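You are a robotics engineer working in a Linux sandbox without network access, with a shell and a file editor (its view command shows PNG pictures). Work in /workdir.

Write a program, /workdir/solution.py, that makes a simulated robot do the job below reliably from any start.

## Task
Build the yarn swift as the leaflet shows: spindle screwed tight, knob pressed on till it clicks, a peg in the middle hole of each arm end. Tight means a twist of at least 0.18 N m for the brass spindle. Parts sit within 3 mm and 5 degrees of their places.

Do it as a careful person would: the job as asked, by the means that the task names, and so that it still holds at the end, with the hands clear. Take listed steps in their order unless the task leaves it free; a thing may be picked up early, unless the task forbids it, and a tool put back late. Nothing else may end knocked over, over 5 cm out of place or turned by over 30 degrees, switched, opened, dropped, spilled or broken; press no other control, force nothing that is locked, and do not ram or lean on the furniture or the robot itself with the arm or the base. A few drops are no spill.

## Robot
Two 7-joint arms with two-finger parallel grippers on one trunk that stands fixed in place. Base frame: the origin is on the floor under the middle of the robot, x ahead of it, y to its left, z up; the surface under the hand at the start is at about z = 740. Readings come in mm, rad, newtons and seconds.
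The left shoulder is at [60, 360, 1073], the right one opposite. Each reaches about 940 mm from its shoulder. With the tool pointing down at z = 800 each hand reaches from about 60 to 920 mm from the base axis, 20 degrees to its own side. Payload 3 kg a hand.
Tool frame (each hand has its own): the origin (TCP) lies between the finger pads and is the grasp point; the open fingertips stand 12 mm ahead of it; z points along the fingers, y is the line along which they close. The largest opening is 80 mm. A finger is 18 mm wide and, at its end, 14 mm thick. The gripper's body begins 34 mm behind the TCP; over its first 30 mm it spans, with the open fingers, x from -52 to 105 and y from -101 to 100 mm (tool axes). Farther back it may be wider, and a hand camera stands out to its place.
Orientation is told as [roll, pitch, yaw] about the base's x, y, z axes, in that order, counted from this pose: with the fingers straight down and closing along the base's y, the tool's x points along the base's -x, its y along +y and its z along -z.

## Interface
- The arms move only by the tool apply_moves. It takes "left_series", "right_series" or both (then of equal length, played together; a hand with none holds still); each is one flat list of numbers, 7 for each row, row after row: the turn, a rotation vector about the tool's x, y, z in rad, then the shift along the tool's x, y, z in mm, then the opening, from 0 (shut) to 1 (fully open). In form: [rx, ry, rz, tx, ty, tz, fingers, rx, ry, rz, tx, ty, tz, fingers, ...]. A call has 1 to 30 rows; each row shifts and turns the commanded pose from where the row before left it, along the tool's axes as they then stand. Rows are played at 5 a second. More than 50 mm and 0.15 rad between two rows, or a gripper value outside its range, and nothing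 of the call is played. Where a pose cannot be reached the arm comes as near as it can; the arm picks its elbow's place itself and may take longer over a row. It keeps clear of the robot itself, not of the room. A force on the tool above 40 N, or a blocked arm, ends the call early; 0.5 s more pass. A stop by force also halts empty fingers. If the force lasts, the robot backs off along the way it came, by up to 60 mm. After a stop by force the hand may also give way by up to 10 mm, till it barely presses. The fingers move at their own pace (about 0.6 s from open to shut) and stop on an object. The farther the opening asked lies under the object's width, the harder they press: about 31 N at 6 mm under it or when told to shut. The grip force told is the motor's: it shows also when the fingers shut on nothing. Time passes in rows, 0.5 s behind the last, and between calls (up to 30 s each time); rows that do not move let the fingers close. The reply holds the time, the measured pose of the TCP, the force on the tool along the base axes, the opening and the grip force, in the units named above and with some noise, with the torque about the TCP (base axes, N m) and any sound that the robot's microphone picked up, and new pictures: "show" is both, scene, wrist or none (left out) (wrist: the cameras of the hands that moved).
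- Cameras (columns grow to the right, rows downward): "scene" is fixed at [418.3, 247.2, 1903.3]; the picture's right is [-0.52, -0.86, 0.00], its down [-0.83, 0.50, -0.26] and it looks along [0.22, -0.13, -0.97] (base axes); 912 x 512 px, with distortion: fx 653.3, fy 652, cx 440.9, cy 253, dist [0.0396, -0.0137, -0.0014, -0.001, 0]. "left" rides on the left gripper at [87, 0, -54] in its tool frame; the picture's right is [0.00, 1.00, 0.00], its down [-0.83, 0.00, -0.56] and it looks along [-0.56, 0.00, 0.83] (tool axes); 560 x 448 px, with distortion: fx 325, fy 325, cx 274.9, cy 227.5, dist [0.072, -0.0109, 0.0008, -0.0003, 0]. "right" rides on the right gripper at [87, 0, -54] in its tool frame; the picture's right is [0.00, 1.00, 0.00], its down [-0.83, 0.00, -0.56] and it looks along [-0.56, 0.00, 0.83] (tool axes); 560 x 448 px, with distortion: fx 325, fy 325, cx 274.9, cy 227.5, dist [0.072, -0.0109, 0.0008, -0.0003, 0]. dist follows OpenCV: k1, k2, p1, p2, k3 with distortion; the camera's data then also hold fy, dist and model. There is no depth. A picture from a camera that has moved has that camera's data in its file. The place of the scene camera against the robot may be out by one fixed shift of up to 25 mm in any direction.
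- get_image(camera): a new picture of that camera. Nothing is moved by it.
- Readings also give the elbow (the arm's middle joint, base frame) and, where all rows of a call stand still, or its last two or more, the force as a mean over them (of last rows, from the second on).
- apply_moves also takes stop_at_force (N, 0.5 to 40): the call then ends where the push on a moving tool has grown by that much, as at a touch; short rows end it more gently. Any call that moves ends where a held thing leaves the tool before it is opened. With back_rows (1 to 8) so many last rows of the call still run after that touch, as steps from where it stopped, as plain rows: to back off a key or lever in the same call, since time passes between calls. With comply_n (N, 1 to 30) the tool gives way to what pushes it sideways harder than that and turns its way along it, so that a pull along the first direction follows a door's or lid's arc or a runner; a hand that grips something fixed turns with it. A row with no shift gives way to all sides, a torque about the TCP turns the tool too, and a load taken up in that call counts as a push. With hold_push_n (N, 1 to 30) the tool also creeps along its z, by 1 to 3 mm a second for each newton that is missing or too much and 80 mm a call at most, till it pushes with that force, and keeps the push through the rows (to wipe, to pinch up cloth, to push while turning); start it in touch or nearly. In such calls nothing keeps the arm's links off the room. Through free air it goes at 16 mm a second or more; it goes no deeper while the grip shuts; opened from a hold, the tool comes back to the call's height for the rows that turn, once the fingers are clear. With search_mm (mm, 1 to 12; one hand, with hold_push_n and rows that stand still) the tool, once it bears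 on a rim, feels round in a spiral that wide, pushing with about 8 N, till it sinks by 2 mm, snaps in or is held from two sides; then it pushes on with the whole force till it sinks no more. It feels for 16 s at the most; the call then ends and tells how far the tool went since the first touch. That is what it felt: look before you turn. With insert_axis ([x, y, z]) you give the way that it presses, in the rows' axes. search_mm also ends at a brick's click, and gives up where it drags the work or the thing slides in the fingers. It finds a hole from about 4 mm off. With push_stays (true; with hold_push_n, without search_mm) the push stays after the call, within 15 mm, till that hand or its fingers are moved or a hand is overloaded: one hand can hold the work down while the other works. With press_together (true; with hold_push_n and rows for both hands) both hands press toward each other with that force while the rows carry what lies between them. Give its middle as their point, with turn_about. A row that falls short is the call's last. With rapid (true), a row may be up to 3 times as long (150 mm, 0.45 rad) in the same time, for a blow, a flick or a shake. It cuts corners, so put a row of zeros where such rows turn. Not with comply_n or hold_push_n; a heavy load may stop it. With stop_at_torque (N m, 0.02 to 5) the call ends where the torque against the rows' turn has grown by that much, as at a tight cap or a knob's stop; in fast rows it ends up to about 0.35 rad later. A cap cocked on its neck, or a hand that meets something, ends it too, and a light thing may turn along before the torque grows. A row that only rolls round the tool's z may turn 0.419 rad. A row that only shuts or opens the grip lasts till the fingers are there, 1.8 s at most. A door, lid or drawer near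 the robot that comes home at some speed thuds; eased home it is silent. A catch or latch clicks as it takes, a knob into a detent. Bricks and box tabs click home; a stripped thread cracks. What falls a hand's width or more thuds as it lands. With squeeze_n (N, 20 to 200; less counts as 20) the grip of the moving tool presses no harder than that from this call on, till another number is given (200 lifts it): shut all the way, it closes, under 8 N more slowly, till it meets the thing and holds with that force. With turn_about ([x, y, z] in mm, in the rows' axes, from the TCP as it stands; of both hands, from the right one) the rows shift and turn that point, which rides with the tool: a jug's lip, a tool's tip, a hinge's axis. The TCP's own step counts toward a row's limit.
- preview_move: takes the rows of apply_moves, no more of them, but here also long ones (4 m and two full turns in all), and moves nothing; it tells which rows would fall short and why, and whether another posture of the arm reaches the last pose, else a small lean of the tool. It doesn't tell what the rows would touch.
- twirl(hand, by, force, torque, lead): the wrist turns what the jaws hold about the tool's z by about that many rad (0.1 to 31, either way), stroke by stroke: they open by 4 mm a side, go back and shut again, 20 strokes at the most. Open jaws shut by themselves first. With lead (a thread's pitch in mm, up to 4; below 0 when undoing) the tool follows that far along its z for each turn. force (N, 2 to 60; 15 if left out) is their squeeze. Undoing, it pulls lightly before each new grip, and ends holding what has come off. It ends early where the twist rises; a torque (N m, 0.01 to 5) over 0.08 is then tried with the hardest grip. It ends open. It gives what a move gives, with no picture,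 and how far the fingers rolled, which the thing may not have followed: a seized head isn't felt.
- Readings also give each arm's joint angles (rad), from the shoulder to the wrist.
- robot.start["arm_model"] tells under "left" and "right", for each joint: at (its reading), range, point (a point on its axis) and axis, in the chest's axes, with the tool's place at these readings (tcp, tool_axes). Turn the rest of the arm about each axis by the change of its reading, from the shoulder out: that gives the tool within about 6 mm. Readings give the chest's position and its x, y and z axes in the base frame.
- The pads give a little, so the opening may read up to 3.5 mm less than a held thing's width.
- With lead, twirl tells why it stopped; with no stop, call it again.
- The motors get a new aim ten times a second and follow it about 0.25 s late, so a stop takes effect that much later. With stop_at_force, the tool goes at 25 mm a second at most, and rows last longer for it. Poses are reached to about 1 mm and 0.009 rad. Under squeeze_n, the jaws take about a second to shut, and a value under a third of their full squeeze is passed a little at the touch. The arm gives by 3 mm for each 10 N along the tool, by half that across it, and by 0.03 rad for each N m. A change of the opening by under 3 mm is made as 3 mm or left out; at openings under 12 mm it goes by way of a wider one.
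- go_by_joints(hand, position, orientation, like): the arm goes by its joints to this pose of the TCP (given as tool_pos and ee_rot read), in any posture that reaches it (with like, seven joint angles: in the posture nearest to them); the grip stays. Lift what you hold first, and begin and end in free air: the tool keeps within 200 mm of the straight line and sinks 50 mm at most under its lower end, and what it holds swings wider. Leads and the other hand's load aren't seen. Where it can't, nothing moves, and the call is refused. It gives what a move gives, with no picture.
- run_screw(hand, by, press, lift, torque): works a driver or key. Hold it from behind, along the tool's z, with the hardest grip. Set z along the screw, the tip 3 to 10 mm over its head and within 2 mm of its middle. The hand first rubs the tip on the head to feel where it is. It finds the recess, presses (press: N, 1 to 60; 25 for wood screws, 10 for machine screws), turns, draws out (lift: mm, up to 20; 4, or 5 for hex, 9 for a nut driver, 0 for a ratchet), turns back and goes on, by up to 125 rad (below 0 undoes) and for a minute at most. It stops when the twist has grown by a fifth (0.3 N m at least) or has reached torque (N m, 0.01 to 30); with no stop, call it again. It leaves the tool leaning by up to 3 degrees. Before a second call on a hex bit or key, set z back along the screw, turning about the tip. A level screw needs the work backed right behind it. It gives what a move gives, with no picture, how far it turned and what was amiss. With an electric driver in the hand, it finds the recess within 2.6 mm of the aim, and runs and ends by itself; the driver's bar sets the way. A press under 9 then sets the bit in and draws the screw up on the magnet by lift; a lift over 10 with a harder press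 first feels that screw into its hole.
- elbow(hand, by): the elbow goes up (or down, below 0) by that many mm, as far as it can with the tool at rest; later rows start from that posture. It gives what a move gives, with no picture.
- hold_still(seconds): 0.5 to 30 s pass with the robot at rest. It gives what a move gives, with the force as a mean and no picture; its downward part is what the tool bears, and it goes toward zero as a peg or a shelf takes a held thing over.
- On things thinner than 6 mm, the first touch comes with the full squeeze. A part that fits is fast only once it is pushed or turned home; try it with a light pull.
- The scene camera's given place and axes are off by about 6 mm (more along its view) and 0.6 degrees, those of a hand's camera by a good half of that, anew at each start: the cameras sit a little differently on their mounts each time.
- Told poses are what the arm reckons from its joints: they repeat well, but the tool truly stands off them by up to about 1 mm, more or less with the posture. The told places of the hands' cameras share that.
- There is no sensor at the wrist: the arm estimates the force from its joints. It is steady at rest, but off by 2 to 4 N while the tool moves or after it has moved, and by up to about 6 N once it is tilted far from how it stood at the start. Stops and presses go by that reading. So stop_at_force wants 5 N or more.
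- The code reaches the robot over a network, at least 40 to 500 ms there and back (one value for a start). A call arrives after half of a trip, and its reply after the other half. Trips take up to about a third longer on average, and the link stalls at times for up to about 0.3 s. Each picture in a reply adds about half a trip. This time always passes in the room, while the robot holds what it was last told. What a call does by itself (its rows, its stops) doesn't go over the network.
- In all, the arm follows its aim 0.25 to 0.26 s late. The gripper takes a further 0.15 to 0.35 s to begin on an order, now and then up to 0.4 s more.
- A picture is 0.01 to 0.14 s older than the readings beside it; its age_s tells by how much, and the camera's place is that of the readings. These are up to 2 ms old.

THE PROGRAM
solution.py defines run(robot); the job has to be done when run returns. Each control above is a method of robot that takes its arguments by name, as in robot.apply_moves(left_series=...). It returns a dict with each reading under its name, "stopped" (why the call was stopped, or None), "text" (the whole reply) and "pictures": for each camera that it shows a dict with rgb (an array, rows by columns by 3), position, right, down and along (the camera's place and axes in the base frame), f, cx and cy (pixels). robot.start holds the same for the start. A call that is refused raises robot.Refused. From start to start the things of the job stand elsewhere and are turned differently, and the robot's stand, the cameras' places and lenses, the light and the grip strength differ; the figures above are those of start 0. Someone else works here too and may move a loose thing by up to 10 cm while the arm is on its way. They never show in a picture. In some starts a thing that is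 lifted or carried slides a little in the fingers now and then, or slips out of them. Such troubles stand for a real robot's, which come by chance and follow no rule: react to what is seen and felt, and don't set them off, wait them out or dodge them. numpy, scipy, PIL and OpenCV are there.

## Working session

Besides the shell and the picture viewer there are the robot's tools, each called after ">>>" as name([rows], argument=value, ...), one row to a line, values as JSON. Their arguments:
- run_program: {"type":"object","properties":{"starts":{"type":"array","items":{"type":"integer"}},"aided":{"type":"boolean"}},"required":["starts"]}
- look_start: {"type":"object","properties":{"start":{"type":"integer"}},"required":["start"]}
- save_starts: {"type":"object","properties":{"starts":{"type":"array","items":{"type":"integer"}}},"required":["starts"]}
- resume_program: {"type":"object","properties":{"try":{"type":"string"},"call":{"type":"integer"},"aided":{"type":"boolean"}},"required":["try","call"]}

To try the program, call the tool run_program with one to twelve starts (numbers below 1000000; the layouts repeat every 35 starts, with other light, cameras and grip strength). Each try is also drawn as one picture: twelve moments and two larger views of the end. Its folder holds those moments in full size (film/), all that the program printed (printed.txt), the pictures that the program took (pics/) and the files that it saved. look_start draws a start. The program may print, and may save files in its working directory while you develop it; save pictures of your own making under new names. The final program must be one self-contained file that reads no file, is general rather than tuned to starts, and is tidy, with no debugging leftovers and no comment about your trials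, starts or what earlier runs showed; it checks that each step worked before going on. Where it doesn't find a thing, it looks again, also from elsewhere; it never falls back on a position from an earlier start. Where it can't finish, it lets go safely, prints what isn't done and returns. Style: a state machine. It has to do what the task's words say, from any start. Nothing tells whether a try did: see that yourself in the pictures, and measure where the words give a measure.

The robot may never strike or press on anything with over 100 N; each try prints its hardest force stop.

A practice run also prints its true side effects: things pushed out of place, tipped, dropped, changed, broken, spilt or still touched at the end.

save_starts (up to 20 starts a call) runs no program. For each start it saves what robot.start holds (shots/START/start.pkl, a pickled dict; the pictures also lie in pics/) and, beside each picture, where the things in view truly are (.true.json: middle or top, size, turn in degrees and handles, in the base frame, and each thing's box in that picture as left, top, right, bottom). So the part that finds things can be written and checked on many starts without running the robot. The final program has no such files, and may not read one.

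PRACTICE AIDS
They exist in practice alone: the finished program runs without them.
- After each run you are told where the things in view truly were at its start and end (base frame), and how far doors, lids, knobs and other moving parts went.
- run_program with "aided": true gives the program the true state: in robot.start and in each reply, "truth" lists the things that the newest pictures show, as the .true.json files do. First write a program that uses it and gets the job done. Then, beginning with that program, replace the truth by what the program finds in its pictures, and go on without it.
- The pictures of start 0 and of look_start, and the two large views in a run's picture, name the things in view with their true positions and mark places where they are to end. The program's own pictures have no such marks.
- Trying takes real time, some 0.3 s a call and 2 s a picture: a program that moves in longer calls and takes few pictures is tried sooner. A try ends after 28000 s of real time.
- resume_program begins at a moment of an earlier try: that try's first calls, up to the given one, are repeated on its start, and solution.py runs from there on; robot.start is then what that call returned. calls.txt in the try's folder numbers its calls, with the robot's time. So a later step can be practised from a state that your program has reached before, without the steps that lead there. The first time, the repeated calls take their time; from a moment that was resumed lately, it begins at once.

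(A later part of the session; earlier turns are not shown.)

```bash
cd /workdir && cat src/50_scene.py src/60_work.py
```

```text
# ---------------------------------------------------------------- what stands where

GOOD_MATCH = {BRASS: 0.3, WALNUT: 0.45, BEECH: 0.45, RED: 0.45}
PITCH = 1.25
LEAD = PITCH / (2 * PI)


class Scene:
    """The things on the table, as far as the pictures have shown them."""

    def __init__(self):
        self.table = Table(740.0)
        self.leaflet, self.yarn = Thing("leaflet", LEAFLET), Thing("yarn", YARN_BALL)
        self.block = Thing("block", BLOCK)
        self.lower_foot, self.upper_foot = Thing("lower foot", LOWER_FOOT), Thing("upper foot", UPPER_FOOT)
        self.lower_arm, self.upper_arm = Thing("lower arm", LOWER_ARM), Thing("upper arm", UPPER_ARM)
        self.spindle, self.knob = Thing("spindle", SPINDLE), Thing("knob", KNOB)
        self.pegs = [Thing("peg", PEG) for _ in PEG_SLOTS]
        self.bars = [self.lower_foot, self.upper_foot, self.lower_arm, self.upper_arm]
        self.parts = [self.lower_foot, self.upper_foot, self.spindle, self.lower_arm, self.upper_arm, self.knob, *self.pegs]
        self.turned, self.pin_in_doubt = 0.0, False

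    def known(self, *without):
        things = (self.leaflet, self.yarn, self.block, *self.parts)
        return [thing for thing in things if thing.at is not None and not thing.held and thing not in without]

    def group(self, thing):
        """A thing and all that rides on it."""
        return [thing] + [rider for part in self.parts if part.on is thing for rider in self.group(part)]

    def put(self, thing, at):
        motion = at @ inverse(thing.at)
        for member in self.group(thing):
            member.at = motion @ member.at

    def calibrate(self, views, reaches):
        """Fits the cameras' mounts, the table's height and all the parts to the views at once."""
        things = self.known(self.leaflet, self.yarn)
        height = Freedom(things, (0, 0, 20, 0, 0, 0), np.eye(4))
        freedoms = [sliding(*self.group(thing)) for thing in things if thing.on is None]
        freedoms += [MountFreedom(camera) for camera in {view.camera: None for view in views}]
        fit(views, things, [height, *freedoms, *map(JitterFreedom, views)], self.known(), reaches)
        self.table.z += height.moved[2]

    def find_block(self, views):
        """The pegs tell which way round the block stands."""
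        for thing in (self.block, *self.pegs):
            thing.at = None
        scene, best = self.known(), 0.0
        for score, at in search(views, BLOCK, scene, self.table, BLOCK.rests)[:2]:
            block = Thing("trial", BLOCK, at)
            chosen = best_views(views, block, scene, 4)
            score += np.mean([try_pose(chosen, PEG, at @ slot, [*scene, block], (6, 2))[0] for slot in PEG_SLOTS])
            if score > best:
                best, self.block.at = score, at
        if self.block.at is not None:
            for peg, slot in zip(self.pegs, PEG_SLOTS):
                peg.at, peg.on = self.block.at @ slot, self.block

    def find_bystanders(self, views):
        """The leaflet, which faces the robot, and the ball of yarn."""
        self.leaflet.at = self.yarn.at = None
        for thing, level, size in ((self.leaflet, 0, (420, 30)), (self.yarn, 45, (100, 100))):
            evidence = plan_view(views, [view.cover(self.known()) for view in views], thing.shape.stuff, self.table.z + level)
            for x, y, yaw in peaks(np.where(self.table.inset > 0, evidence, -0.5), *size, 1):
                thing.at = flat(x, y, self.table.z, wrap(yaw - PI / 2, PI))
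                if thing is self.leaflet:
                    thing.at = thing.at @ shift(-15)
                    fit(views, [thing], [sliding(thing)], self.known(), (8, 4, 2))

    def find(self, part, views, strictness=1.0, as_laid_out=False):
        """Searches for a part on the whole table, and where it may sit in something."""
        part.at = part.on = None
        scene, needed = self.known(), strictness * GOOD_MATCH[part.shape.stuff]
        rests = part.shape.rests[:1] if as_laid_out else part.shape.rests
        matches = [(score, at, None) for score, at in search(views, part.shape, scene, self.table, rests, not as_laid_out)]
        for seat, taker in self.seats(part) + self.slots(part):
            score, at = try_pose(best_views(views, Thing("trial", part.shape, seat), scene, 4), part.shape, seat, scene, (4, 2))
            if apart(seat, at)[0] < 2.5 and score > needed:
                matches.append((score + 0.15, at, taker))
        score, at, on = max(matches, key=lambda match: match[0], default=(0, None, None))
        if score > needed:
            part.at, part.on = at, on
            if part is self.spindle and not on:
                self.orient_spindle(best_views(views, part, scene, 3))

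    def top_board(self, root):
        """What best shows where a stack stands."""
        return [root, *(thing for thing in self.group(root) if thing in self.bars)][-1]

    def find_group(self, root, views):
        """Searches for the block or the swift by its topmost board; it is taken to have turned little."""
        top, before = self.top_board(root), root.at
        was, rest = top.at, top.shape.rests[0]
        level = was[2, 3] - self.table.z
        rest = rest._replace(at=shift(z=level), height=rest.height + 2 * level, yaws=1)
        turns = (0, PI / 2) if top in (self.upper_foot, self.upper_arm) else (0,)
        for (_, at), turn in itertools.product(search(views, top.shape, self.known(*self.group(root)), self.table, [rest]), turns):
            yaw = yaw_of(was) + wrap(yaw_of(at) + turn - yaw_of(was), PI)
            self.put(root, flat(*at[:3, 3], yaw) @ inverse(was) @ before)
            if abs(yaw - yaw_of(was)) < PI / (2 * len(turns)) and self.track(top, views):
                return True
        self.put(root, before)
        return False

    def check(self, thing, views):
        """Whether a thing is where it should be; None where the views cannot tell."""
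        chosen = best_views(views, thing, self.known(thing), 3)
        if chosen and vagueness([Edges(view, thing, self.known()) for view in chosen], thing.at[:3, 3]) < 0.6:
            return self.track(thing, chosen)
        return None

    def refresh(self, views):
        """Checks all that the views should show and searches for the rest; returns what is missing."""
        missing = []
        for root in [thing for thing in self.known(self.leaflet, self.yarn) if not thing.on]:
            top = self.top_board(root)
            if self.check(top, views) is False:
                if root in self.parts and len(self.group(root)) == 1:
                    root.lose()
                elif not self.find_group(root, views):
                    missing.append(root)
                    continue
            for rider in self.group(top)[1:]:
                if self.check(rider, views) is False:
                    rider.lose()
        for part in self.parts:
            if part.at is None:
                self.find(part, views)
        return missing + [part for part in self.parts if part.at is None]

    def orient_spindle(self, views):
        """Turns the lying spindle's long pin to the end that shows one, and notes if that is in doubt."""
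        scene, merits = self.known(self.spindle), []
        ways = self.spindle.at, self.spindle.at @ END_FOR_END
        for at in ways:
            contrast = pin_contrast(views, at, scene)
            tip = carry(at, [(0, 0, 58)])
            buried = any(thing.shape.gap_to(carry(inverse(thing.at), tip), 5)[0] < -1 for thing in scene)
            merits.append(-1 if buried else 0.22 if contrast is None else contrast)
        self.spindle.at, self.pin_in_doubt = ways[np.argmax(merits)], np.ptp(merits) < 0.15

    def survey(self, views):
        """Finds everything roughly, calibrates the cameras on it, and finds it again."""
        self.table.trace(views)
        for parts, strictness, reaches in ((self.bars, 0.1, (8, 5, 3, 2)), ([*self.bars, self.knob, self.spindle], 1, (3, 2))):
            for part in parts:
                part.at = None
            self.find_block(views)
            for part in parts:
                self.find(part, views, strictness, as_laid_out=True)
            self.calibrate(views, reaches)
            self.find_bystanders(views)

    def track(self, thing, views):
        """Corrects the pose of a thing and of all that it is joined to; returns whether it was there."""
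        root = thing
        while root.on:
            root = root.on
        group = self.group(root)
        before = [member.at for member in group]
        best = GOOD_MATCH[thing.shape.stuff], before
        tries = [(0, ()), (0, (12, 6, 3))]
        if isinstance(root.shape, Turned) and tilt_of(root.at) > 1:
            tries += [(turn, (12, 6, 3)) for turn in (0.2, -0.2)]
        for turn, reaches in tries:
            if best[0] < 0.7:
                middle = carry(root.at, root.shape.core.mean(0))
                self.put(root, flat(*middle, turn) @ shift(*-middle) @ root.at)
                if reaches:
                    fit(views, group, [sliding(*group)], self.known(), reaches)
                freedoms = [Freedom(group, (1.5, 1.5, 0, 0, 0, 0.02), shift(*root.at[:3, 3]))]
                freedoms += [Freedom(self.group(member), member.shape.play, member.at) for member in group[1:]]
                all_edges = fit(views, group, freedoms, self.known(), (4, 2.5, 2))
                score = support(edges for edges in all_edges if edges.thing is thing) - 0.03 * bool(reaches)
                if score > best[0]:
                    best = score, [member.at for member in group]
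                for member, at in zip(group, before):
                    member.at = at
        for member, at in zip(group, best[1]):
            member.at = at
        return best[1] is not before

    def swift(self):
        return self.group(self.lower_foot)

    def seats(self, part):
        """Where a part can go on the swift as that stands now, each with the part that takes it."""
        swift = self.swift()
        below = self.knob if part in self.pegs else self.parts[self.parts.index(part) - 1]
        if part is self.lower_foot or below not in swift or below.at is None or below.held:
            return []
        if part is self.upper_foot:
            return [(below.at @ about("z", PI / 2), below)]
        if part is self.spindle:
            return [(below.at @ shift(z=max(25.5 - LEAD * self.turned, 20)), below)]
        if part in self.pegs:
            holes = [(arm.at @ shift(side * 110, 0, 18), arm) for arm in (self.lower_arm, self.upper_arm) for side in (1, -1)]
            return sorted(self.vacant(holes), key=lambda hole: -hole[0][0, 3])
        x, y = carry(self.spindle.at, (0, 0, 50))[:2]
        yaw = yaw_of(self.lower_arm.at) + PI / 2 if part is self.upper_arm else yaw_of(self.lower_foot.at)
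        return [(flat(x, y, self.table.z + (74 if part is self.knob else 52), yaw), below)]

    def slots(self, part):
        """Where a part may stand in the block."""
        slots = PEG_SLOTS if part in self.pegs else [SPINDLE_SLOT] if part is self.spindle else []
        return [] if self.block.at is None else self.vacant([(self.block.at @ slot, self.block) for slot in slots])

    def vacant(self, holes):
        return [hole for hole in holes if all(apart(hole[0], peg.at)[0] > 10 for peg in self.pegs if peg.on)]

    def track_load(self, arm, view):
        """Corrects how a part sits in the fingers; it may have slid down and swung in them."""
        part, before, matches = arm.load, arm.load.at, []
        frame, up = arm.tool.copy(), way_up(arm.tool)
        frame[:3, 0], frame[:3, 2] = np.cross(frame[:3, 1], up), up
        slack, swing = 1.0 if isinstance(part.shape, Bar) else 0.2, 0.004 if part.shape is PEG else 0.1
        tries = [(0, (0.5 * slack, 0.7, 0.3, 0.003, 0.004, 0.003), (5, 3, 2), 0)]
        tries += [(drop, (2 * slack, 0.7, 3, 0.005, swing, 0.01), (16, 8, 4, 2.5), 0.15) for drop in (0, 5, 10)]
        for drop, spread, reaches, doubt in tries:
            if not matches or max(match[0] for match in matches) < 0.75:
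                part.at = shift(*-drop * up) @ before
                all_edges = fit([view], [part], [Freedom([part], spread, frame)], [*self.known(), part], reaches)
                matches.append((support(all_edges, view.at) - doubt, part.at))
        score, at = max(matches, key=lambda match: match[0])
        part.at = at if score > 0.25 else before
        arm.take(part, arm.hold)
        return score


# ---------------------------------------------------------------- looking, picking and placing

class Worker:
    """Looks, picks and places with one hand at a time; the other waits out of the way."""

    def __init__(self, robot):
        self.arms = [Arm(robot, name) for name in HANDS]
        self.scene = Scene()

    def obstacles(self, *without):
        return Obstacles(self.scene.known(*without), self.scene.table)

    def parked(self, arm):
        return apart(arm.tool, self.scene.table.parking(arm.side))[0] < 30

    def park(self, arm):
        """Takes an arm out of the way, and there undoes any twist of its upper arm."""
        if not self.parked(arm):
            arm.follow(self.route(arm, self.scene.table.parking(arm.side)))
        if abs(arm.joints[2]) > 0.6:
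            arm.untwist()

    def route(self, arm, goal):
        """The lowest clear way up, across and down; an empty hand stays above all loose things."""
        obstacles = self.obstacles()
        floor = self.scene.table.z + (45 if arm.load else 125)
        heights = np.arange(min(arm.tool[2, 3], goal[2, 3]), floor + 300, 20)
        for margin, height in itertools.product((18, 8, 3), heights):
            start, end = (shift(z=max(height - tool[2, 3], 0)) @ tool for tool in (arm.tool, goal))
            across = [start, *arm.sweep(start, end, 25)]
            hands = [arm.hand_at(tool) for tool in across]
            if (min(map(lowest, hands)) > floor
                    and Posture(arm, across).passable().all()
                    and all(obstacles.clearance(hand, margin + 1) > margin and obstacles.clear_of_arm(arm, tool)
                            for hand, tool in zip(hands, across))):
                corners = [arm.tool, start, end, goal]
                return [tool for a, b in zip(corners, corners[1:]) if sum(apart(a, b)) > 0.01 for tool in arm.sweep(a, b)]
        raise Trouble(f"the {arm.name} hand has no clear way")

    def travel(self, arm, goal):
        for other in self.arms:
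            if other is not arm or abs(arm.joints[2]) > 1.5:
                self.park(other)
        distance, angle = apart(arm.tool, goal)
        arm.follow(arm.sweep(arm.tool, goal) if distance < 10 and angle < 0.15 else self.route(arm, goal))

    def aimed(self, arm, point, yaw, pitch, distance):
        """The tool pose from which the hand's camera has a point in the middle of its picture."""
        tool = tool_at((0, 0, 0), yaw, pitch)
        return shift(*point - carry(tool @ arm.eye, (0, 0, distance))) @ tool

    def look(self, arm):
        view = arm.picture()
        if arm.load:
            self.scene.track_load(arm, view)
            view.hand = arm.hand_at(arm.tool)[1:]
        return view

    def scan(self):
        """Pictures of the whole table from high up, with each camera from several sides."""
        views, z = [], self.scene.table.z
        for arm in self.arms:
            arm.opening = FULL_OPENING
            arm.move(shift(z=max(z + 260 - arm.tool[2, 3], 0)) @ arm.tool)
            arm.move(tool_at((400, 1.1 * arm.shoulder[1], z + 320)))
        for arm in self.arms:
            side, rest = arm.side, arm.tool
            middle = np.array([700, 50 + 250 * side, z])
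            tools = [tool_at((610, y * side, z + 340), 0, 0.35) for y in (370, 50)]
            tools += [self.aimed(arm, middle, yaw * side, pitch, 320) for yaw, pitch in ((-1.3, 0.25), (0, -0.1), (1.2, 0.25))]
            for tool in tools:
                arm.move(tool)
                views.append(self.look(arm))
            arm.move(rest)
        return views

    def study(self, point, radius, count, earlier=()):
        """Pictures from the free viewpoints that add the most to what is seen around a point."""
        arms = [arm for arm in self.arms if arm.load] or self.arms
        obstacles, floor = self.obstacles(), self.scene.table.z + 128
        targets = point + radius * np.r_[circle(12), 0.6 * circle(8), 0.2 * circle(3)]
        screens = [thing for thing in self.scene.known() if np.linalg.norm(thing.at[:3, 3] - point) > 35]
        choices = []
        for arm, yaw, pitch, far in itertools.product(arms, np.arange(12) * PI / 6, (0, 0.25, 0.5), (0, 60, 130)):
            for aside in (-100, 100) if arm.load else (0,):
                tool = self.aimed(arm, point, yaw, pitch, 210 + 0.6 * radius + far) @ shift(y=aside)
                posture, hand = Posture(arm, tool), arm.hand_at(tool)
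                if (posture.possible()[0] and lowest(hand) > floor and obstacles.clearance(hand, 26) > 25
                        and obstacles.clear_of_arm(arm, tool)):
                    view = arm.view_from(tool)
                    cost = posture.strain()[0] + far / 80 - 2 * pitch + self.parked(arm)
                    choices.append((cost, arm, tool, view.at[:3, 3], view.sees(targets, screens)))
        views = list(earlier)
        while choices and len(views) < len(earlier) + count:
            worth = 6 / len(targets) / (1 + sum(view.sees(targets, screens) for view in views))
            eyes = np.array([point] + [view.at[:3, 3] for view in views])
            choices.sort(key=lambda choice: choice[0] - np.sum(worth * choice[4])
                         + np.clip(150 - np.linalg.norm(eyes - choice[3], axis=1), 0, None).sum() / 30)
            _, arm, tool, _, _ = choices.pop(0)
            self.travel(arm, tool)
            views.append(self.look(arm))
        return views[len(earlier):]

    def pick(self, part, hold):
        """Takes a part up; returns False, untouched, where it no longer lies as planned."""
        arm, scene = hold.arm, self.scene
        part.at = hold.at
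        self.travel(arm, raised(hold.tool))
        view = self.look(arm)
        if not scene.track(part, [view]):
            raise Trouble(f"the {part.name} is not where it was")
        if part is scene.spindle and not part.on and scene.pin_in_doubt:
            scene.orient_spindle([view])
        tool = part.at @ inverse(hold.at) @ hold.tool
        distance, angle = apart(hold.tool, tool)
        if distance > 4 or angle > 0.1 or Posture(arm, tool).stretch[0] > 719:
            return False
        arm.reach_for(part, tool, hold.grasp.width + 2 * hold.gap)
        arm.grip(part, hold.grasp.width)
        part.at = tool @ inverse(hold.grasp.tool)
        arm.take(part, hold)
        arm.feel(shift(z=25) @ arm.tool, 25)
        arm.move(shift(z=60) @ tool)
        self.look(arm)
        return True

    def sight(self, arm, tool, target, point):
        """The shift of a tool pose that best shows a point of a target past the held part."""
        obstacles, others = self.obstacles(), self.scene.known()
        ahead = unit((tool @ arm.eye)[:3, 2] * (1, 1, 0))
        choices = []
        for back, aside, up in itertools.product((-30, 0, 30, 60, 90), (-40, 0, 40), (10, 40, 70)):
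            there = shift(*aside * np.cross(UP, ahead) - back * ahead + up * UP) @ tool
            hand = arm.hand_at(there)
            if Posture(arm, there).possible()[0] and obstacles.clearance(hand, 11) > 10 and obstacles.clear_of_arm(arm, there):
                edges = Edges(arm.view_from(there), target, others)
                choices.append((vagueness([edges], point) + math.hypot(back, aside, up) / 1500, there))
        return min(choices, key=lambda choice: choice[0], default=(0, raised(tool)))[1]

    def line_up(self, arm, spin, height):
        """Brings the held part to a height above its seat; returns the tool's pose at the seat."""
        scene, part = self.scene, arm.load

        def seated():
            return scene.seats(part)[0][0] @ spin @ inverse(arm.in_hand)

        seat, taker = scene.seats(part)[0]
        self.travel(arm, self.sight(arm, shift(z=height) @ seated(), taker, seat[:3, 3]))
        if not scene.track(taker, [self.look(arm)]):
            raise Trouble(f"the {taker.name} is not where it was")
        arm.move(shift(z=arm.tool[2, 3] - seated()[2, 3]) @ seated())
        if arm.feel(shift(z=height) @ seated(), 12):
            raise Trouble(f"the {part.name} met something on its way down")
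        self.look(arm)
        tip = carry(shift(z=height) @ scene.seats(part)[0][0], (0, 0, part.shape.corners[:, 2].min()))
        arm.settle(shift(z=height) @ seated(), tip)
        return seated()

    def lower(self, arm, tool, play, beyond=4.0):
        """Lowers the held part till it bears, feeling for the way in if that is more than play too high."""
        arm.feel(shift(z=-beyond) @ tool, 8, 2.0)
        if arm.tool[2, 3] > tool[2, 3] + play:
            arm.press(10, 3, search_mm=3)
            arm.feel(shift(z=tool[2, 3] - beyond - arm.tool[2, 3]) @ arm.tool, 8, 2.0)
        return arm.tool[2, 3] - tool[2, 3]

    def widest_swing(self, point, width, obstacles):
        """The arm that can roll the farthest with its fingers down around a point: arm, first pose, angle."""
        swings = []
        for arm in self.arms:
            middle = tool_at(point) @ about("z", -Posture(arm, tool_at(point)).roll[0])
            tools = [middle @ about("z", roll) for roll in np.arange(arm.roll_range[0] + 0.3, arm.roll_range[1] - 0.3, 0.2)]
            posture = Posture(arm, [*tools, *raised(tools)])
            clear = posture.possible().reshape(2, -1).all(0) & [obstacles.room(arm, tool, width)[0] >= 6 for tool in tools]
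            for usable, run in itertools.groupby(zip(clear, tools), key=lambda pair: pair[0]):
                run = [tool for _, tool in run]
                if usable and len(run) > 3:
                    swings.append((len(run) - posture.stretch[0] / 50, arm, run[0], 0.2 * (len(run) - 1)))
        if not swings:
            raise Trouble("no hand has room to turn the spindle")
        return max(swings, key=lambda swing: swing[0])[1:]
```

```bash
cd /workdir && cat src/70_job.py; cat dev/harness.py dev/drop.py; cat dev/sum dev/ctx 2>/dev/null; ls; ls dev
```

```text
# ---------------------------------------------------------------- the job

class State(Enum):
    SURVEY = auto()
    CHOOSE = auto()
    PICK = auto()
    PASS = auto()
    PLACE = auto()
    SCREW = auto()
    PRESS = auto()
    INSPECT = auto()
    RECOVER = auto()
    SEARCH = auto()
    FINISH = auto()
    DONE = auto()


# How far above its seat a part is still clear of what takes it.
ENTRY = {UPPER_FOOT: 20, SPINDLE: 10, LOWER_ARM: 31, UPPER_ARM: 31, KNOB: 10, PEG: 16}
FREE_TURN, MOST_TURN = 22.0, 45.0  # the spindle surely runs free up to the first, and is home before the second
MOST_STROKES = 40
FLANGE = (0, 0, 33)
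HOLD_DOWN = 16.0  # keeps the feet from turning along with the spindle
TIGHT_TWIST = 0.24
PATIENCE = 45  # states that one step may go through


class Job(Worker):
    """The leaflet's steps as a state machine; each state's method returns the next state."""

    def __init__(self, robot):
        super().__init__(robot)
        self.robot = robot
        self.site = self.part = None
        self.tight = self.clicked = self.inspected = False
        self.effort = Counter()

    def run(self):
        state = State.SURVEY
        while state is not State.DONE:
            step = len(self.scene.swift())
            self.effort[step] += 1
            if self.effort[step] > PATIENCE:
                state = State.FINISH
            try:
                state = getattr(self, "on_" + state.name.lower())()
            except (Trouble, self.robot.Refused) as trouble:
                print(f"{state.name.lower()}: {trouble}")
                state = State.RECOVER

    def holder(self):
        return next((arm for arm in self.arms if arm.load), None)

    def on_survey(self):
        scene = self.scene
        views = [arm.first_view for arm in self.arms] + self.scan()
        for arm in self.arms:
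            arm.camera.learn_tint(views)
        scene.survey(views)
        spindle = scene.spindle
        point = carry(scene.block.at, (130, 0, 15)) if spindle.at is None else carry(spindle.at, (0, 0, 16))
        scene.find(spindle, views + self.study(point, 45, 2), as_laid_out=True)
        return State.CHOOSE

    def on_choose(self):
        scene, swift = self.scene, self.scene.swift()
        self.part = scene.lower_foot
        if self.part.at is None:
            return State.SEARCH
        if len(swift) == 1:
            self.site = choose_site(self.arms, self.part, scene.known(self.part), scene.table, self.site)
            if apart(self.site, self.part.at)[0] > 1:
                return State.PICK
        if scene.spindle in swift and not self.tight:
            return State.SCREW
        if scene.knob in swift and not self.clicked:
            return State.PRESS
        self.part = next((part for part in scene.parts if part not in swift), None)
        return State.INSPECT if not self.part else State.SEARCH if self.part.at is None else State.PICK

    def plan_carry(self, held=None):
        """The part's next carry, and whether that ends in its seat."""
        scene, part = self.scene, self.part
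        goal = self.site if part is scene.lower_foot else scene.seats(part)[0][0]
        site = scene.lower_foot.at if scene.upper_foot.on else self.site
        reserved = [Thing("site", LOWER_ARM, site @ about("z", angle)) for angle in (0, PI / 2)]
        plan = plan_carry(self.arms, part, goal, self.obstacles(part), Obstacles(scene.known(part) + reserved, scene.table), held)
        if not plan:
            raise Trouble(f"no hand can bring the {part.name} to its place")
        return *plan, plan[2] is goal and part is not scene.lower_foot

    def on_pick(self):
        if not self.pick(self.part, self.plan_carry()[0]):
            return State.CHOOSE
        if self.part is self.scene.spindle:
            self.scene.turned, self.tight = 0.0, False
        return State.PLACE

    def on_pass(self):
        """Gives an overturned bar a quarter turn by passing it to the other hand."""
        part, giver = self.part, self.holder()
        taker = next(arm for arm in self.arms if arm is not giver)
        tool, hold = plan_meeting(giver, taker, self.scene.known(), self.scene.table)
        spin = inverse(tool @ giver.in_hand) @ hold.at
        self.travel(giver, tool)
        self.look(giver)
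        tool = part.at @ spin @ hold.grasp.tool
        taker.follow(self.route(taker, raised(tool, 110)))
        taker.move(raised(tool))
        taker.reach_for(part, tool, hold.grasp.width + 2 * hold.gap)
        taker.grip(part, hold.grasp.width)
        giver.load, part.at = None, part.at @ spin
        taker.take(part, hold)
        giver.withdraw(8)
        self.park(giver)
        self.look(taker)
        return State.PLACE

    def on_place(self):
        scene, part, arm = self.scene, self.part, self.holder()
        if arm.hold.grasp.quarters:
            return State.PASS
        _, hold, end, seated = self.plan_carry(arm.hold)
        spun, taker = hold.at, None
        if seated:
            spin = inverse(end) @ spun
            self.insert(arm, spin)
            seat, taker = scene.seats(part)[0]
            spun = seat @ spin
        else:
            self.travel(arm, shift(z=30) @ spun @ inverse(arm.in_hand))
            self.look(arm)
            if self.lower(arm, spun @ inverse(arm.in_hand), np.inf) > 4:
                raise Trouble(f"the {part.name} met something on the table")
        arm.withdraw(hold.gap)
        part.at, part.on = spun, taker
        view = self.look(arm)
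        if not scene.track(part, [view]) or (taker in scene.bars and scene.check(taker, [view]) is False):
            part.lose()
            raise Trouble(f"the {part.name} is not seen where it was put")
        return State.CHOOSE

    def insert(self, arm, spin):
        """Lowers the held part into its seat; the knob is pressed on as well."""
        part = arm.load
        tool = self.line_up(arm, spin, ENTRY[part.shape] + 4)
        play = {KNOB: 6, PEG: 0.5}.get(part.shape, 4)
        clicks = arm.clicks
        if self.lower(arm, tool, play, 1.5 if part.shape is PEG else 4) > play:
            arm.feel(shift(z=ENTRY[part.shape]) @ arm.tool, 15)
            raise Trouble(f"the {part.name} did not go in")
        if part.shape is KNOB:
            arm.press(26, 10)
            arm.ease_off()
            self.clicked = arm.clicks > clicks

    def on_screw(self):
        scene, spindle = self.scene, self.scene.spindle
        self.part, point = spindle, carry(spindle.at, FLANGE)
        arm, start, swing = self.widest_swing(point, 32, self.obstacles(spindle))

        def first_pose():
            return shift(*carry(spindle.at, FLANGE) - point) @ start

        self.travel(arm, raised(start))
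        if not scene.track(spindle, [self.look(arm)]):
            raise Trouble("the spindle is not where it was")
        arm.reach_for(spindle, first_pose(), 44)
        twists = []
        for _ in range(MOST_STROKES):
            arm.grip(spindle, 31.4)
            angle = min(swing, FREE_TURN - scene.turned)
            if angle > 0.4:
                arm.roll(angle, 0.4, LEAD)
            else:
                angle = self.tighten(arm, min(swing, 2.4), twists)
            scene.turned += angle
            spindle.at[2, 3] = scene.seats(spindle)[0][0][2, 3]
            if self.tight or scene.turned > MOST_TURN:
                break
            arm.set_opening(44)
            arm.roll(-angle, 0.4)
            arm.move(first_pose())
        arm.withdraw(6)
        if not self.tight:
            raise Trouble("the spindle does not draw tight")
        spindle.at[2, 3] = scene.table.z + 20
        views = [self.look(arm)]
        if not (scene.track(scene.upper_foot, views) or scene.find_group(scene.lower_foot, views)):
            raise Trouble("the feet have moved")
        return State.CHOOSE

    def tighten(self, arm, swing, twists):
        """Turns in small steps, holding the work down, until the twist stays high; returns the angle."""
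        angle = 0.0
        while angle < swing - 0.29 and not self.tight and arm.width > 29:
            idle = np.clip(np.median([0, *twists[:-4]]), -0.05, 0.1)
            step = 0.1 if twists and max(twists[-2:]) > idle + 0.16 else 0.3
            arm.roll(step, 0.1, hold_push_n=HOLD_DOWN)
            angle += step
            twists.append(arm.moment[2])
            self.tight = sum(twists[-4:]) / 4 > idle + TIGHT_TWIST
        arm.ease_off()
        return angle

    def on_press(self):
        """Presses the knob home with the shut fingertips."""
        scene, knob = self.scene, self.scene.knob
        self.part, obstacles = knob, self.obstacles(knob)
        tips = [tool_at(carry(knob.at, (0, 0, 28.5 + 12)), yaw) for yaw in np.arange(12) * PI / 6]
        ways = [(Posture(arm, tool).strain()[0], arm, tool) for arm in self.arms for tool in tips
                if Posture(arm, [tool, raised(tool)]).possible().all() and obstacles.room(arm, tool, 0)[0]]
        if not ways:
            raise Trouble("no hand can press the knob")
        _, arm, tool = min(ways, key=lambda way: way[0])
        tool = inverse(knob.at) @ tool
        self.travel(arm, raised(knob.at @ tool))
        if not scene.track(scene.upper_arm, [self.look(arm)]):
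            raise Trouble("the swift is not where it was")
        tool, clicks = knob.at @ tool, arm.clicks
        arm.set_opening(0)
        arm.feel(shift(z=-3) @ tool, 8)
        arm.press(30, 10)
        self.clicked = arm.clicks > clicks or arm.tool[2, 3] < tool[2, 3] + 1
        arm.ease_off()
        arm.withdraw(0)
        if not self.clicked:
            raise Trouble("the knob does not click")
        return State.CHOOSE

    def on_inspect(self):
        """Looks at the finished swift from several sides."""
        scene = self.scene
        self.part = scene.lower_foot
        missing = scene.refresh(self.study(carry(scene.lower_foot.at, (0, 0, 70)), 150, 3))
        if missing:
            raise Trouble(f"the {missing[0].name} is not in its place")
        self.inspected = len(scene.swift()) == len(scene.parts)
        return State.FINISH if self.inspected else State.CHOOSE

    def on_recover(self):
        """Frees the hands from what they were at."""
        for arm in self.arms:
            arm.ease_off()
            if arm.load:
                arm.feel(shift(z=30) @ arm.tool, 20)
            elif arm.opening < FULL_OPENING:
                arm.withdraw(5)
        return State.SEARCH

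    def on_search(self):
        """Looks again around the thing last worked on, then farther and farther from it."""
        scene, holder = self.scene, self.holder()
        wanted = scene.lower_foot if holder else self.part
        views, rounds = [], Counter()
        while wanted:
            start = wanted.last_seen if wanted.at is None else wanted.at[:3, 3]
            spots = [start, start, *sorted(scene.table.spots(), key=lambda spot: np.linalg.norm(spot - start))]
            if rounds[wanted] == len(spots):
                self.effort[len(scene.swift())] += PATIENCE // 2
                raise Trouble(f"the {wanted.name} is not to be seen")
            views += self.study(np.r_[spots[rounds[wanted]][:2], scene.table.z + 20], 130, 2, views)
            rounds[wanted] += 1
            wanted = next((thing for thing in scene.refresh(views) if rounds[thing] < 2 or thing in (scene.lower_foot, self.part)), None)
        return State.PLACE if holder else State.CHOOSE

    def on_finish(self):
        """Lets go safely, clears the hands and tells what is not done."""
        scene = self.scene
        for arm in self.arms:
            with contextlib.suppress(Trouble, self.robot.Refused):
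                if arm.load:
                    self.put_aside(arm)
            with contextlib.suppress(Trouble, self.robot.Refused):
                if arm.opening < FULL_OPENING:
                    arm.withdraw(5)
                self.park(arm)
        undone = [f"{part.name} not fitted" for part in scene.parts if part not in scene.swift()]
        undone += ["spindle not tight"] * (not self.tight) + ["knob not clicked"] * (not self.clicked)
        undone += ["last check not passed"] * (not self.inspected)
        print("Not done: " + "; ".join(undone) if undone else "The yarn swift is built.")
        return State.DONE

    def put_aside(self, arm):
        """Lowers the held part onto a bare spot of the table, or failing that where it is."""
        with contextlib.suppress(Trouble):
            for spot in open_spots([arm], self.obstacles(), 160, 1):
                self.travel(arm, shift(*(spot - arm.load.at[:3, 3]) * (1, 1, 0)) @ arm.tool)
        arm.feel(shift(z=self.scene.table.z - lowest(arm.hand_at(arm.tool))) @ arm.tool, 8)


def run(robot):
    Job(robot).run()


# ======== dev harness
import os, pickle, time
_LOG=open('log.txt','w')
def L(*a):
    s=' '.join(str(np.round(x,2)) if isinstance(x,(float,np.ndarray,np.floating)) else str(x) for x in a)
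    _LOG.write(s+'\n'); _LOG.flush()
def P(*a):
    L(*a); print(*[np.round(x,2) if isinstance(x,(float,np.ndarray,np.floating)) else x for x in a])
np.set_printoptions(suppress=True,linewidth=200)
class Cap(BaseException): pass
class Spy:
    def __init__(s,r): s.t0=time.time(); s.r=r; s.start=r.start; s.Refused=r.Refused; s.n=0; s.pics=0; s.f=open('replies.pkl','wb'); s.save(r.start)
    def save(s,rep):
        d=dict(rep); d['pictures']={k:{a:b for a,b in p.items() if a!='rgb'} for k,p in (rep.get('pictures') or {}).items()}; pickle.dump(d,s.f); s.f.flush()
    def __getattr__(s,k):
        f=getattr(s.r,k)
        def g(**kw):
            s.n+=1
            if s.n>800 or time.time()-s.t0>1500: P('HARNESS CAP',s.n); raise Cap()
            try: rep=f(**kw)
            except s.Refused as e: s.save({'refused':str(e)}); L('#%d'%s.n,k,'REFUSED',str(e)[:200]); raise
            s.save(rep)
            h='left' if ('left_series' in kw or kw.get('hand')=='left' or kw.get('camera')=='left') else 'right'
            o={a:b for a,b in kw.items() if not a.endswith('series') and a not in('hand','camera')}
            if k=='get_image': s.pics+=1; L('#%d'%s.n,'pic',s.pics,h)
            else:
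                ser=kw.get(h+'_series',[])
                L('#%d'%s.n,k if k!='apply_moves' else 'mv%d'%(len(ser)//7),h[0],o or '','t%.0f'%rep['clock'],np.array(rep[h+'_tool_pos']),'F',np.array(rep[h+'_contact_force']),'M',np.array(rep[h+'_moment']),'w',rep[h+'_gripper_width'],'q',np.array(rep[h+'_joint angles'])[:3],(rep['stopped'] or '').replace('the force on the tool changed by as much as was asked','FORCE')[:260],
                  ' | '.join(l for l in rep['text'].split('\n') if l and not l.startswith(('stops so far','left_','right_','chest','clock','left joints','right joints','stopped'))))
            return rep
        return g
def six(T): return np.r_[T[:3,3],np.degrees(turn_of(T))]
def overlay(view,things,scene,name):
    im=cv2.resize(view.rgb.astype(np.uint8)[:,:,::-1],None,fx=2,fy=2,interpolation=cv2.INTER_CUBIC)
    for t in things:
        if t.at is None: continue
        e=Edges(view,t,scene,2)
        for p,ok,f in zip(view.pixels(carry(t.at,e.local)),e.agreeing(),e.found):
            cv2.circle(im,tuple(int(round(x)) for x in ((p+.5)*2-.5)*16),20,(0,255,0) if ok else (0,0,255) if f else (255,0,255),-1,cv2.LINE_AA,4)
    cv2.imwrite(name+'.jpg',im[::-1,::-1])
SPY=None
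_track=Scene.track
def track(s,thing,views,*a,**k):
    b=thing.at.copy(); r=_track(s,thing,views,*a,**k)
    E=[Edges(v,thing,s.known(),2) for v in views]
    L('   track',thing.name,r,'%.2f/%d'%agreement(E,thing),'sup',support(E),'vague',vagueness(E,thing.at[:3,3]),'d',(thing.at[:3,3]-b[:3,3]),np.degrees(turn_of(inverse(b)@thing.at)))
    overlay(views[-1],s.known(),s.known(),'o%03d'%SPY.n); return r
Scene.track=track
_tl=Scene.track_load
def tl(s,arm,view,*a,**k):
    b=arm.tool@arm.in_hand; r=_tl(s,arm,view,*a,**k); d=arm.load.at
    L('   load',arm.load.name,r,'d(tool)',arm.tool[:3,:3].T@(d[:3,3]-b[:3,3]),np.degrees(arm.tool[:3,:3].T@turn_of(d@inverse(b))))
    overlay(view,s.known()+[arm.load],s.known()+[arm.load],'l%03d'%SPY.n); return r
Scene.track_load=tl
_fo=Arm.follow
def fo(s,tools):
    _fo(s,tools); L('   err',s.tool[:3,3]-tools[-1][:3,3],np.degrees(turn_of(s.tool@inverse(tools[-1]))))
Arm.follow=fo
def desc(h):
    g=h.grasp.tool; return '%s(%.0f,%.0f|w%.0f l%.0f g%.0f c%.0f)'%(h.arm.name[0],g[0,3],g[2,3],h.grasp.width,np.degrees(math.acos(-h.tool[2,2]-1e-9)),h.gap,h.cost)
def dump(scene,name='scene'):
    pickle.dump(dict(things=[(t.name,t.at) for t in scene.known()],table=(scene.table.z,scene.table.inset,scene.table.left,scene.table.right)),open(name+'.pkl','wb'))

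_run=run
def run(robot):
    global SPY
    SPY=Spy(robot)
    try: _run(SPY)
    except Cap: pass
    L('REAL',time.time()-SPY.t0)
def _hook(name):
    f=getattr(Job,name)
    def g(s):
        global JOB; JOB=s
        L('==',name,s.part.name if s.part else '')
        try: r=f(s)
        except Trouble as e: L('!!',e); raise
        if name=='on_survey': dump(s.scene); L('table',s.scene.table.z)
        return r
    setattr(Job,name,g)
_pc=Job.plan_carry
def pc(s,held=None):
    p=_pc(s,held)
    L('   plan',s.part.name,desc(p[0]),'>' if p[3] else '~',desc(p[1]) if p[1] else None); return p
Job.plan_carry=pc
_lo=Worker.lower
def lo(s,arm,tool,*a):
    n=SPY.n; r=_lo(s,arm,tool,*a); L('   LOWER',arm.load.name,'in',SPY.n-n,six(inverse(tool@arm.in_hand)@arm.load.at)[:3].round(1)); return r
Worker.lower=lo
def hooks():
    for n in dir(Job):
        if n.startswith('on_'): _hook(n)

_fi=Scene.find
def fi(s,part,views,*a,**k):
    _fi(s,part,views,*a,**k)
    if part.at is None: L('   find',part.name,None)
    else:
        V=best_views(views,part,s.known(part),3); L('   find',part.name,six(part.at).round(),part.on and part.on.name,'%.2f/%d'%agreement([Edges(v,part,s.known(),2) for v in V],part))
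        if not k and V: overlay(V[0],s.known(),s.known(),'f%03d'%SPY.n)
Scene.find=fi
_pcn=pin_contrast
def pin_contrast(*a):
    r=_pcn(*a); L('   pin',r); return r
_ti=Job.tighten
def ti(s,arm,swing,twists):
    n=len(twists); r=_ti(s,arm,swing,twists); L('   TWIST',s.scene.turned+r,np.array(twists[n:]),s.tight); return r
Job.tighten=ti
hooks()

# ======== dev: lets parts fall on purpose, to practise the recovery
EVENTS=None
_op=Job.on_place
def op(s):
    global EVENTS
    arm,part,sc=s.holder(),s.part,s.scene
    if EVENTS is None:
        s.rng=np.random.default_rng(int(s.robot.start['pictures']['left']['rgb'].sum()))
        EVENTS={}
        for i in s.rng.choice(8,3,replace=False):
            p=sc.parts[i]; EVENTS[p]=str(s.rng.choice(['side','flip','path','path'])) if p in sc.bars else 'path'
        P('EVENTS',[(p.name,e) for p,e in EVENTS.items()])
    e=EVENTS.get(part)
    if e is None: return _op(s)
    if e=='path':
        goal=s.site if part is sc.lower_foot else sc.seats(part)[0][0]
        f=s.rng.uniform(0.3,1); d=(goal[:3,3]-part.at[:3,3])*f+np.r_[s.rng.normal(size=2)*15,0]; d[2]=0
        t=shift(*d)@arm.tool
        while s.obstacles().clearance(arm.hand_at(t),19)<18: t=shift(z=10)@t
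        del EVENTS[part]
        s.travel(arm,t)
    else:
        q=arm.hold.grasp.quarters; best=None
        for spot in open_spots([arm],s.obstacles(),160,6):
            for sg,yaw in itertools.product((1,-1),np.arange(8)*PI/4):
                at=flat(*spot,yaw)@about('x',sg*0.87)@part.shape.rests[q].at
                if q and (at@about('x',0))[2,2]>0: continue
                t=at@inverse(arm.in_hand); t=shift(z=sc.table.z+8-lowest(arm.hand_at(t)))@t; Po=Posture(arm,t)
                if Po.possible()[0] and Po.bend[0]>0.2 and s.obstacles().clear_of_arm(arm,t):
                    c=s.obstacles().clearance([Thing('b',part.shape,shift(z=60)@t@arm.in_hand@shift(z=-60)),*arm.hand_at(t)],30,arm.hand_at(t))-Po.strain()[0]
                    if best is None or c>best[0]: best=c,t
        if e=='flip' and not q: EVENTS[part]='side'
        else: del EVENTS[part]
        s.travel(arm,best[1])
    L('DROP',part.name,e)
    arm.load=None; part.lose(); arm.set_opening(70)
    L('!! dropped',part.name); raise Trouble('dropped '+part.name)
Job.on_place=op
#!/bin/bash
cd /workdir/runs; for r in $1_*; do echo "${r#*_start}: $(grep -c '^#' $r/log.txt) $(grep '!!' $r/log.txt | sed 's/!! \(the \)\?//' | uniq -c | tr -s ' ' | tr '\n' ';' | cut -c1-260) $(grep -o '[a-z]* [a-z]* leant on something, up to [0-9]* N' $r/log.txt | sort | uniq | tail -1)"; done
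#!/bin/bash
# ctx run pattern nth before after width
python3 - "$@" <<'PY'
import sys,re
r,pat=sys.argv[1:3]; a=[int(x) for x in sys.argv[3:]]+[None]*4
nth,b,af,w=a[0] or 1,a[1] if a[1] is not None else 10,a[2] or 0,a[3] or 200
L=[l.rstrip() for l in open(f'/workdir/runs/{r}/log.txt') if not l.startswith('   err') and ' pic ' not in l]
i=[k for k,l in enumerate(L) if pat in l][nth-1]
for l in L[max(i-b,0):i+af+1]:
    l=re.sub(r' M \[[^\]]*\]','',l); l=re.sub(r'; the commanded pose.*|\(the readings are from after the stop\)|hand out of reach, approached as far as the arm can| \((left|right) hand\)|, .insert_axis.: \[[^\]]*\]','',l)
    l=l.replace("'stop_at_force': ",'sf').replace("'hold_push_n': ",'hp'); print(re.sub(' +',' ',l)[:w])
PY
dev
mk
pics
runs
shots
solution.py
src
start0
survey
cam.py
crop.py
ctx
drop.py
e1.py
e2.py
e3.py
ed.py
f1.py
f10.py
f2.py
f3.py
f4.py
f5.py
f6.py
f7.py
f8.py
f9.py
geo.py
geo2.py
h1.py
h2.py
harness.py
k1.py
lib.py
mo.py
mont.py
p1.py
p2.py
p3.py
p4.py
plot.py
pv.py
r1.py
r2.py
r3.py
replay.py
sum
survey_prog.py
t1.py
t2.py
t3.py
```

```bash
cd /workdir && ls runs | tail -12; dev/sum 031; dev/ctx 031_start17 'did not go in' 1 32 3 170
```

```text
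030_start56
030_start63
030_start67
030_start72
031_start16
031_start17
031_start18
031_start19
031_start20
031_start22
031_start23
031_start24
16: 101  1 dropped upper foot; 9 no hand can bring the upper foot to its place; 
17: 231  1 dropped upper foot; 1 spindle did not go in; 1 spindle is not seen where it was put; 1 spindle is not where it was; 8 no hand can bring the spindle to its place; 
18: 172  1 dropped lower foot; 1 dropped spindle; 1 spindle did not go in; 1 spindle is not seen where it was put; 7 no hand can bring the spindle to its place; 
19: 252  1 dropped spindle; 1 feet have moved; 1 dropped lower arm; 9 hands cannot meet to turn the lower arm over; 
20: 167  1 lower foot is not where it was; 1 dropped lower foot; 1 upper foot is not seen where it was put; 1 dropped spindle; 10 no hand can bring the spindle to its place; 
22: 419  1 dropped spindle; 2 dropped lower arm; 1 dropped knob; 2 knob is not to be seen; 
23: 323  1 dropped lower arm; 1 lower arm is not to be seen; 
24: 369  1 dropped spindle; 1 dropped lower arm; 1 dropped knob; 1 knob is not to be seen; 1 knob is not where it was; 1 knob is not to be seen; 
#99 mv1 r t211 [589.2 179.9 757. ] F [-1.8 -0.2 3.3] w 47.2 q [0.67 1.11 0.19]
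#100 mv6 r {sf15} t212 [589.9 180.7 786. ] F [-1.4 0.1 1.3] w 47.2 q [0.67 1.06 0.19]
#101 mv3 r t214 [589.1 181. 826.5] F [-1.9 0.7 0.7] w 79.9 q [0.66 0.98 0.2 ]
 track spindle True 0.74/118 sup 0.7 vague 0.09 d [-1.27 0.9 0. ] [0.71 0. 0. ]
== on_choose spindle
== on_pick spindle
 plan spindle r(3,49|w8 l15 g10 c1) > r(3,49|w8 l75 g10 c2)
#103 mv8 r t216 [564.4 156.9 829.7] F [-1.3 -0.9 4.4] w 79.9 q [0.62 0.76 0.19]
 track spindle True 0.77/105 sup 0.7 vague 0.15 d [0.16 0.03 0. ] [-0.87 -0. -0. ]
#105 mv4 r t218 [562.9 158.3 829.8] F [-0.3 -1. 2.6] w 27.4 q [0.64 0.76 0.17]
#106 mv15 r {sf10} t222 [563.6 157.4 759.9] F [-1.2 -1. 2.9] w 27.4 q [0.66 0.9 0.14]
#107 mv1 r t223 [563.5 157.5 760. ] F [-1.1 -1. 2.3] w 7.3 q [0.66 0.9 0.14]
#108 mv6 r {sf25} t225 [563.6 157.1 784. ] F [ 1.1 0.3 -0.1] w 7.3 q [0.65 0.85 0.16]
#109 mv2 r t226 [563.2 158.4 820.6] F [-1.4 0.2 0.2] w 7.3 q [0.64 0.78 0.17]
 load spindle 0.68 d(tool) [-0.08 -0.13 -0.27] [-0.01 -0.02 -0.04]
== on_place spindle
 plan spindle r(3,49|w8 l15 g10 c1) > r(3,49|w8 l75 g10 c2)
#111 mv30 r t233 [626.3 -25.8 859.9] F [-2.8 1.4 -1.2] w 7.3 q [-0.04 1.04 0.44]
#112 mv5 r t235 [632.1 -45. 838.7] F [-1.3 -0.2 -2.8] w 7.3 q [-0.05 1.2 0.44]
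 load spindle 0.57 d(tool) [-2.91 0.15 1.28] [-0.01 0.7 -0.02]
 track upper foot True 0.87/72 sup 0.83 vague 0.16 d [ 1.73 -0.85 0. ] [ 0. 0. -0.17]
#114 mv3 r t236 [592.6 -3.2 838.5] F [-0.6 -0.2 -1. ] w 7.3 q [-0.02 1.09 0.47]
#115 mv2 r {sf12} t237 [591.8 -4.3 832.7] F [-2.4 -0.1 -0.7] w 7.3 q [-0.03 1.09 0.46]
 load spindle 0.67 d(tool) [ 0.04 -0.13 -0.02] [-0. -0.02 -0.01]
#117 mv2 r t238 [592.3 -3.3 832.4] F [-1.9 -1. -0.9] w 7.3 q [-0.02 1.1 0.46]
#118 mv2 r t239 [592.4 -3.3 832.6] F [-1.8 -1. -1. ] w 7.3 q [-0.02 1.1 0.46]
#119 mv2 r t240 [590.9 -3.6 833.3] F [-0.3 0. -1.3] w 7.3 q [-0.02 1.09 0.46]
#120 mv10 r {sf8} t242 [592.2 -3.6 825.2] F [-1.2 1. -0.4] w 7.3 q [-0.02 1.11 0.46] stopped in row 7: FORCE
#121 mv3 r {hp10, 'search_mm': 3} t260 [589.9 -1.3 824.1] F [-3.4 -2.3 7.4] w 7.3 q [-0.02 1.11 0.46] the right tool went since the first touch: [-2.6, 2.1, -1.1]
#122 mv5 r {sf8} t261 [590.2 -1. 824.2] F [-3. 0.8 1.4] w 7.3 q [-0.01 1.12 0.46] stopped in row 3: FORCE
 LOWER spindle in 3 [-3.2 0.3 5.5]
#123 mv3 r {sf15} t262 [589.5 -1.2 833.8] F [-3. -1.1 -1.5] w 7.3 q [-0.02 1.09 0.46]
!! the spindle did not go in
== on_recover spindle
#124 mv7 r {sf20} t264 [589.6 -0.9 863.6] F [-1. 0.7 -2.9] w 7.3 q [-0.03 1.03 0.48]
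== on_search spindle
```

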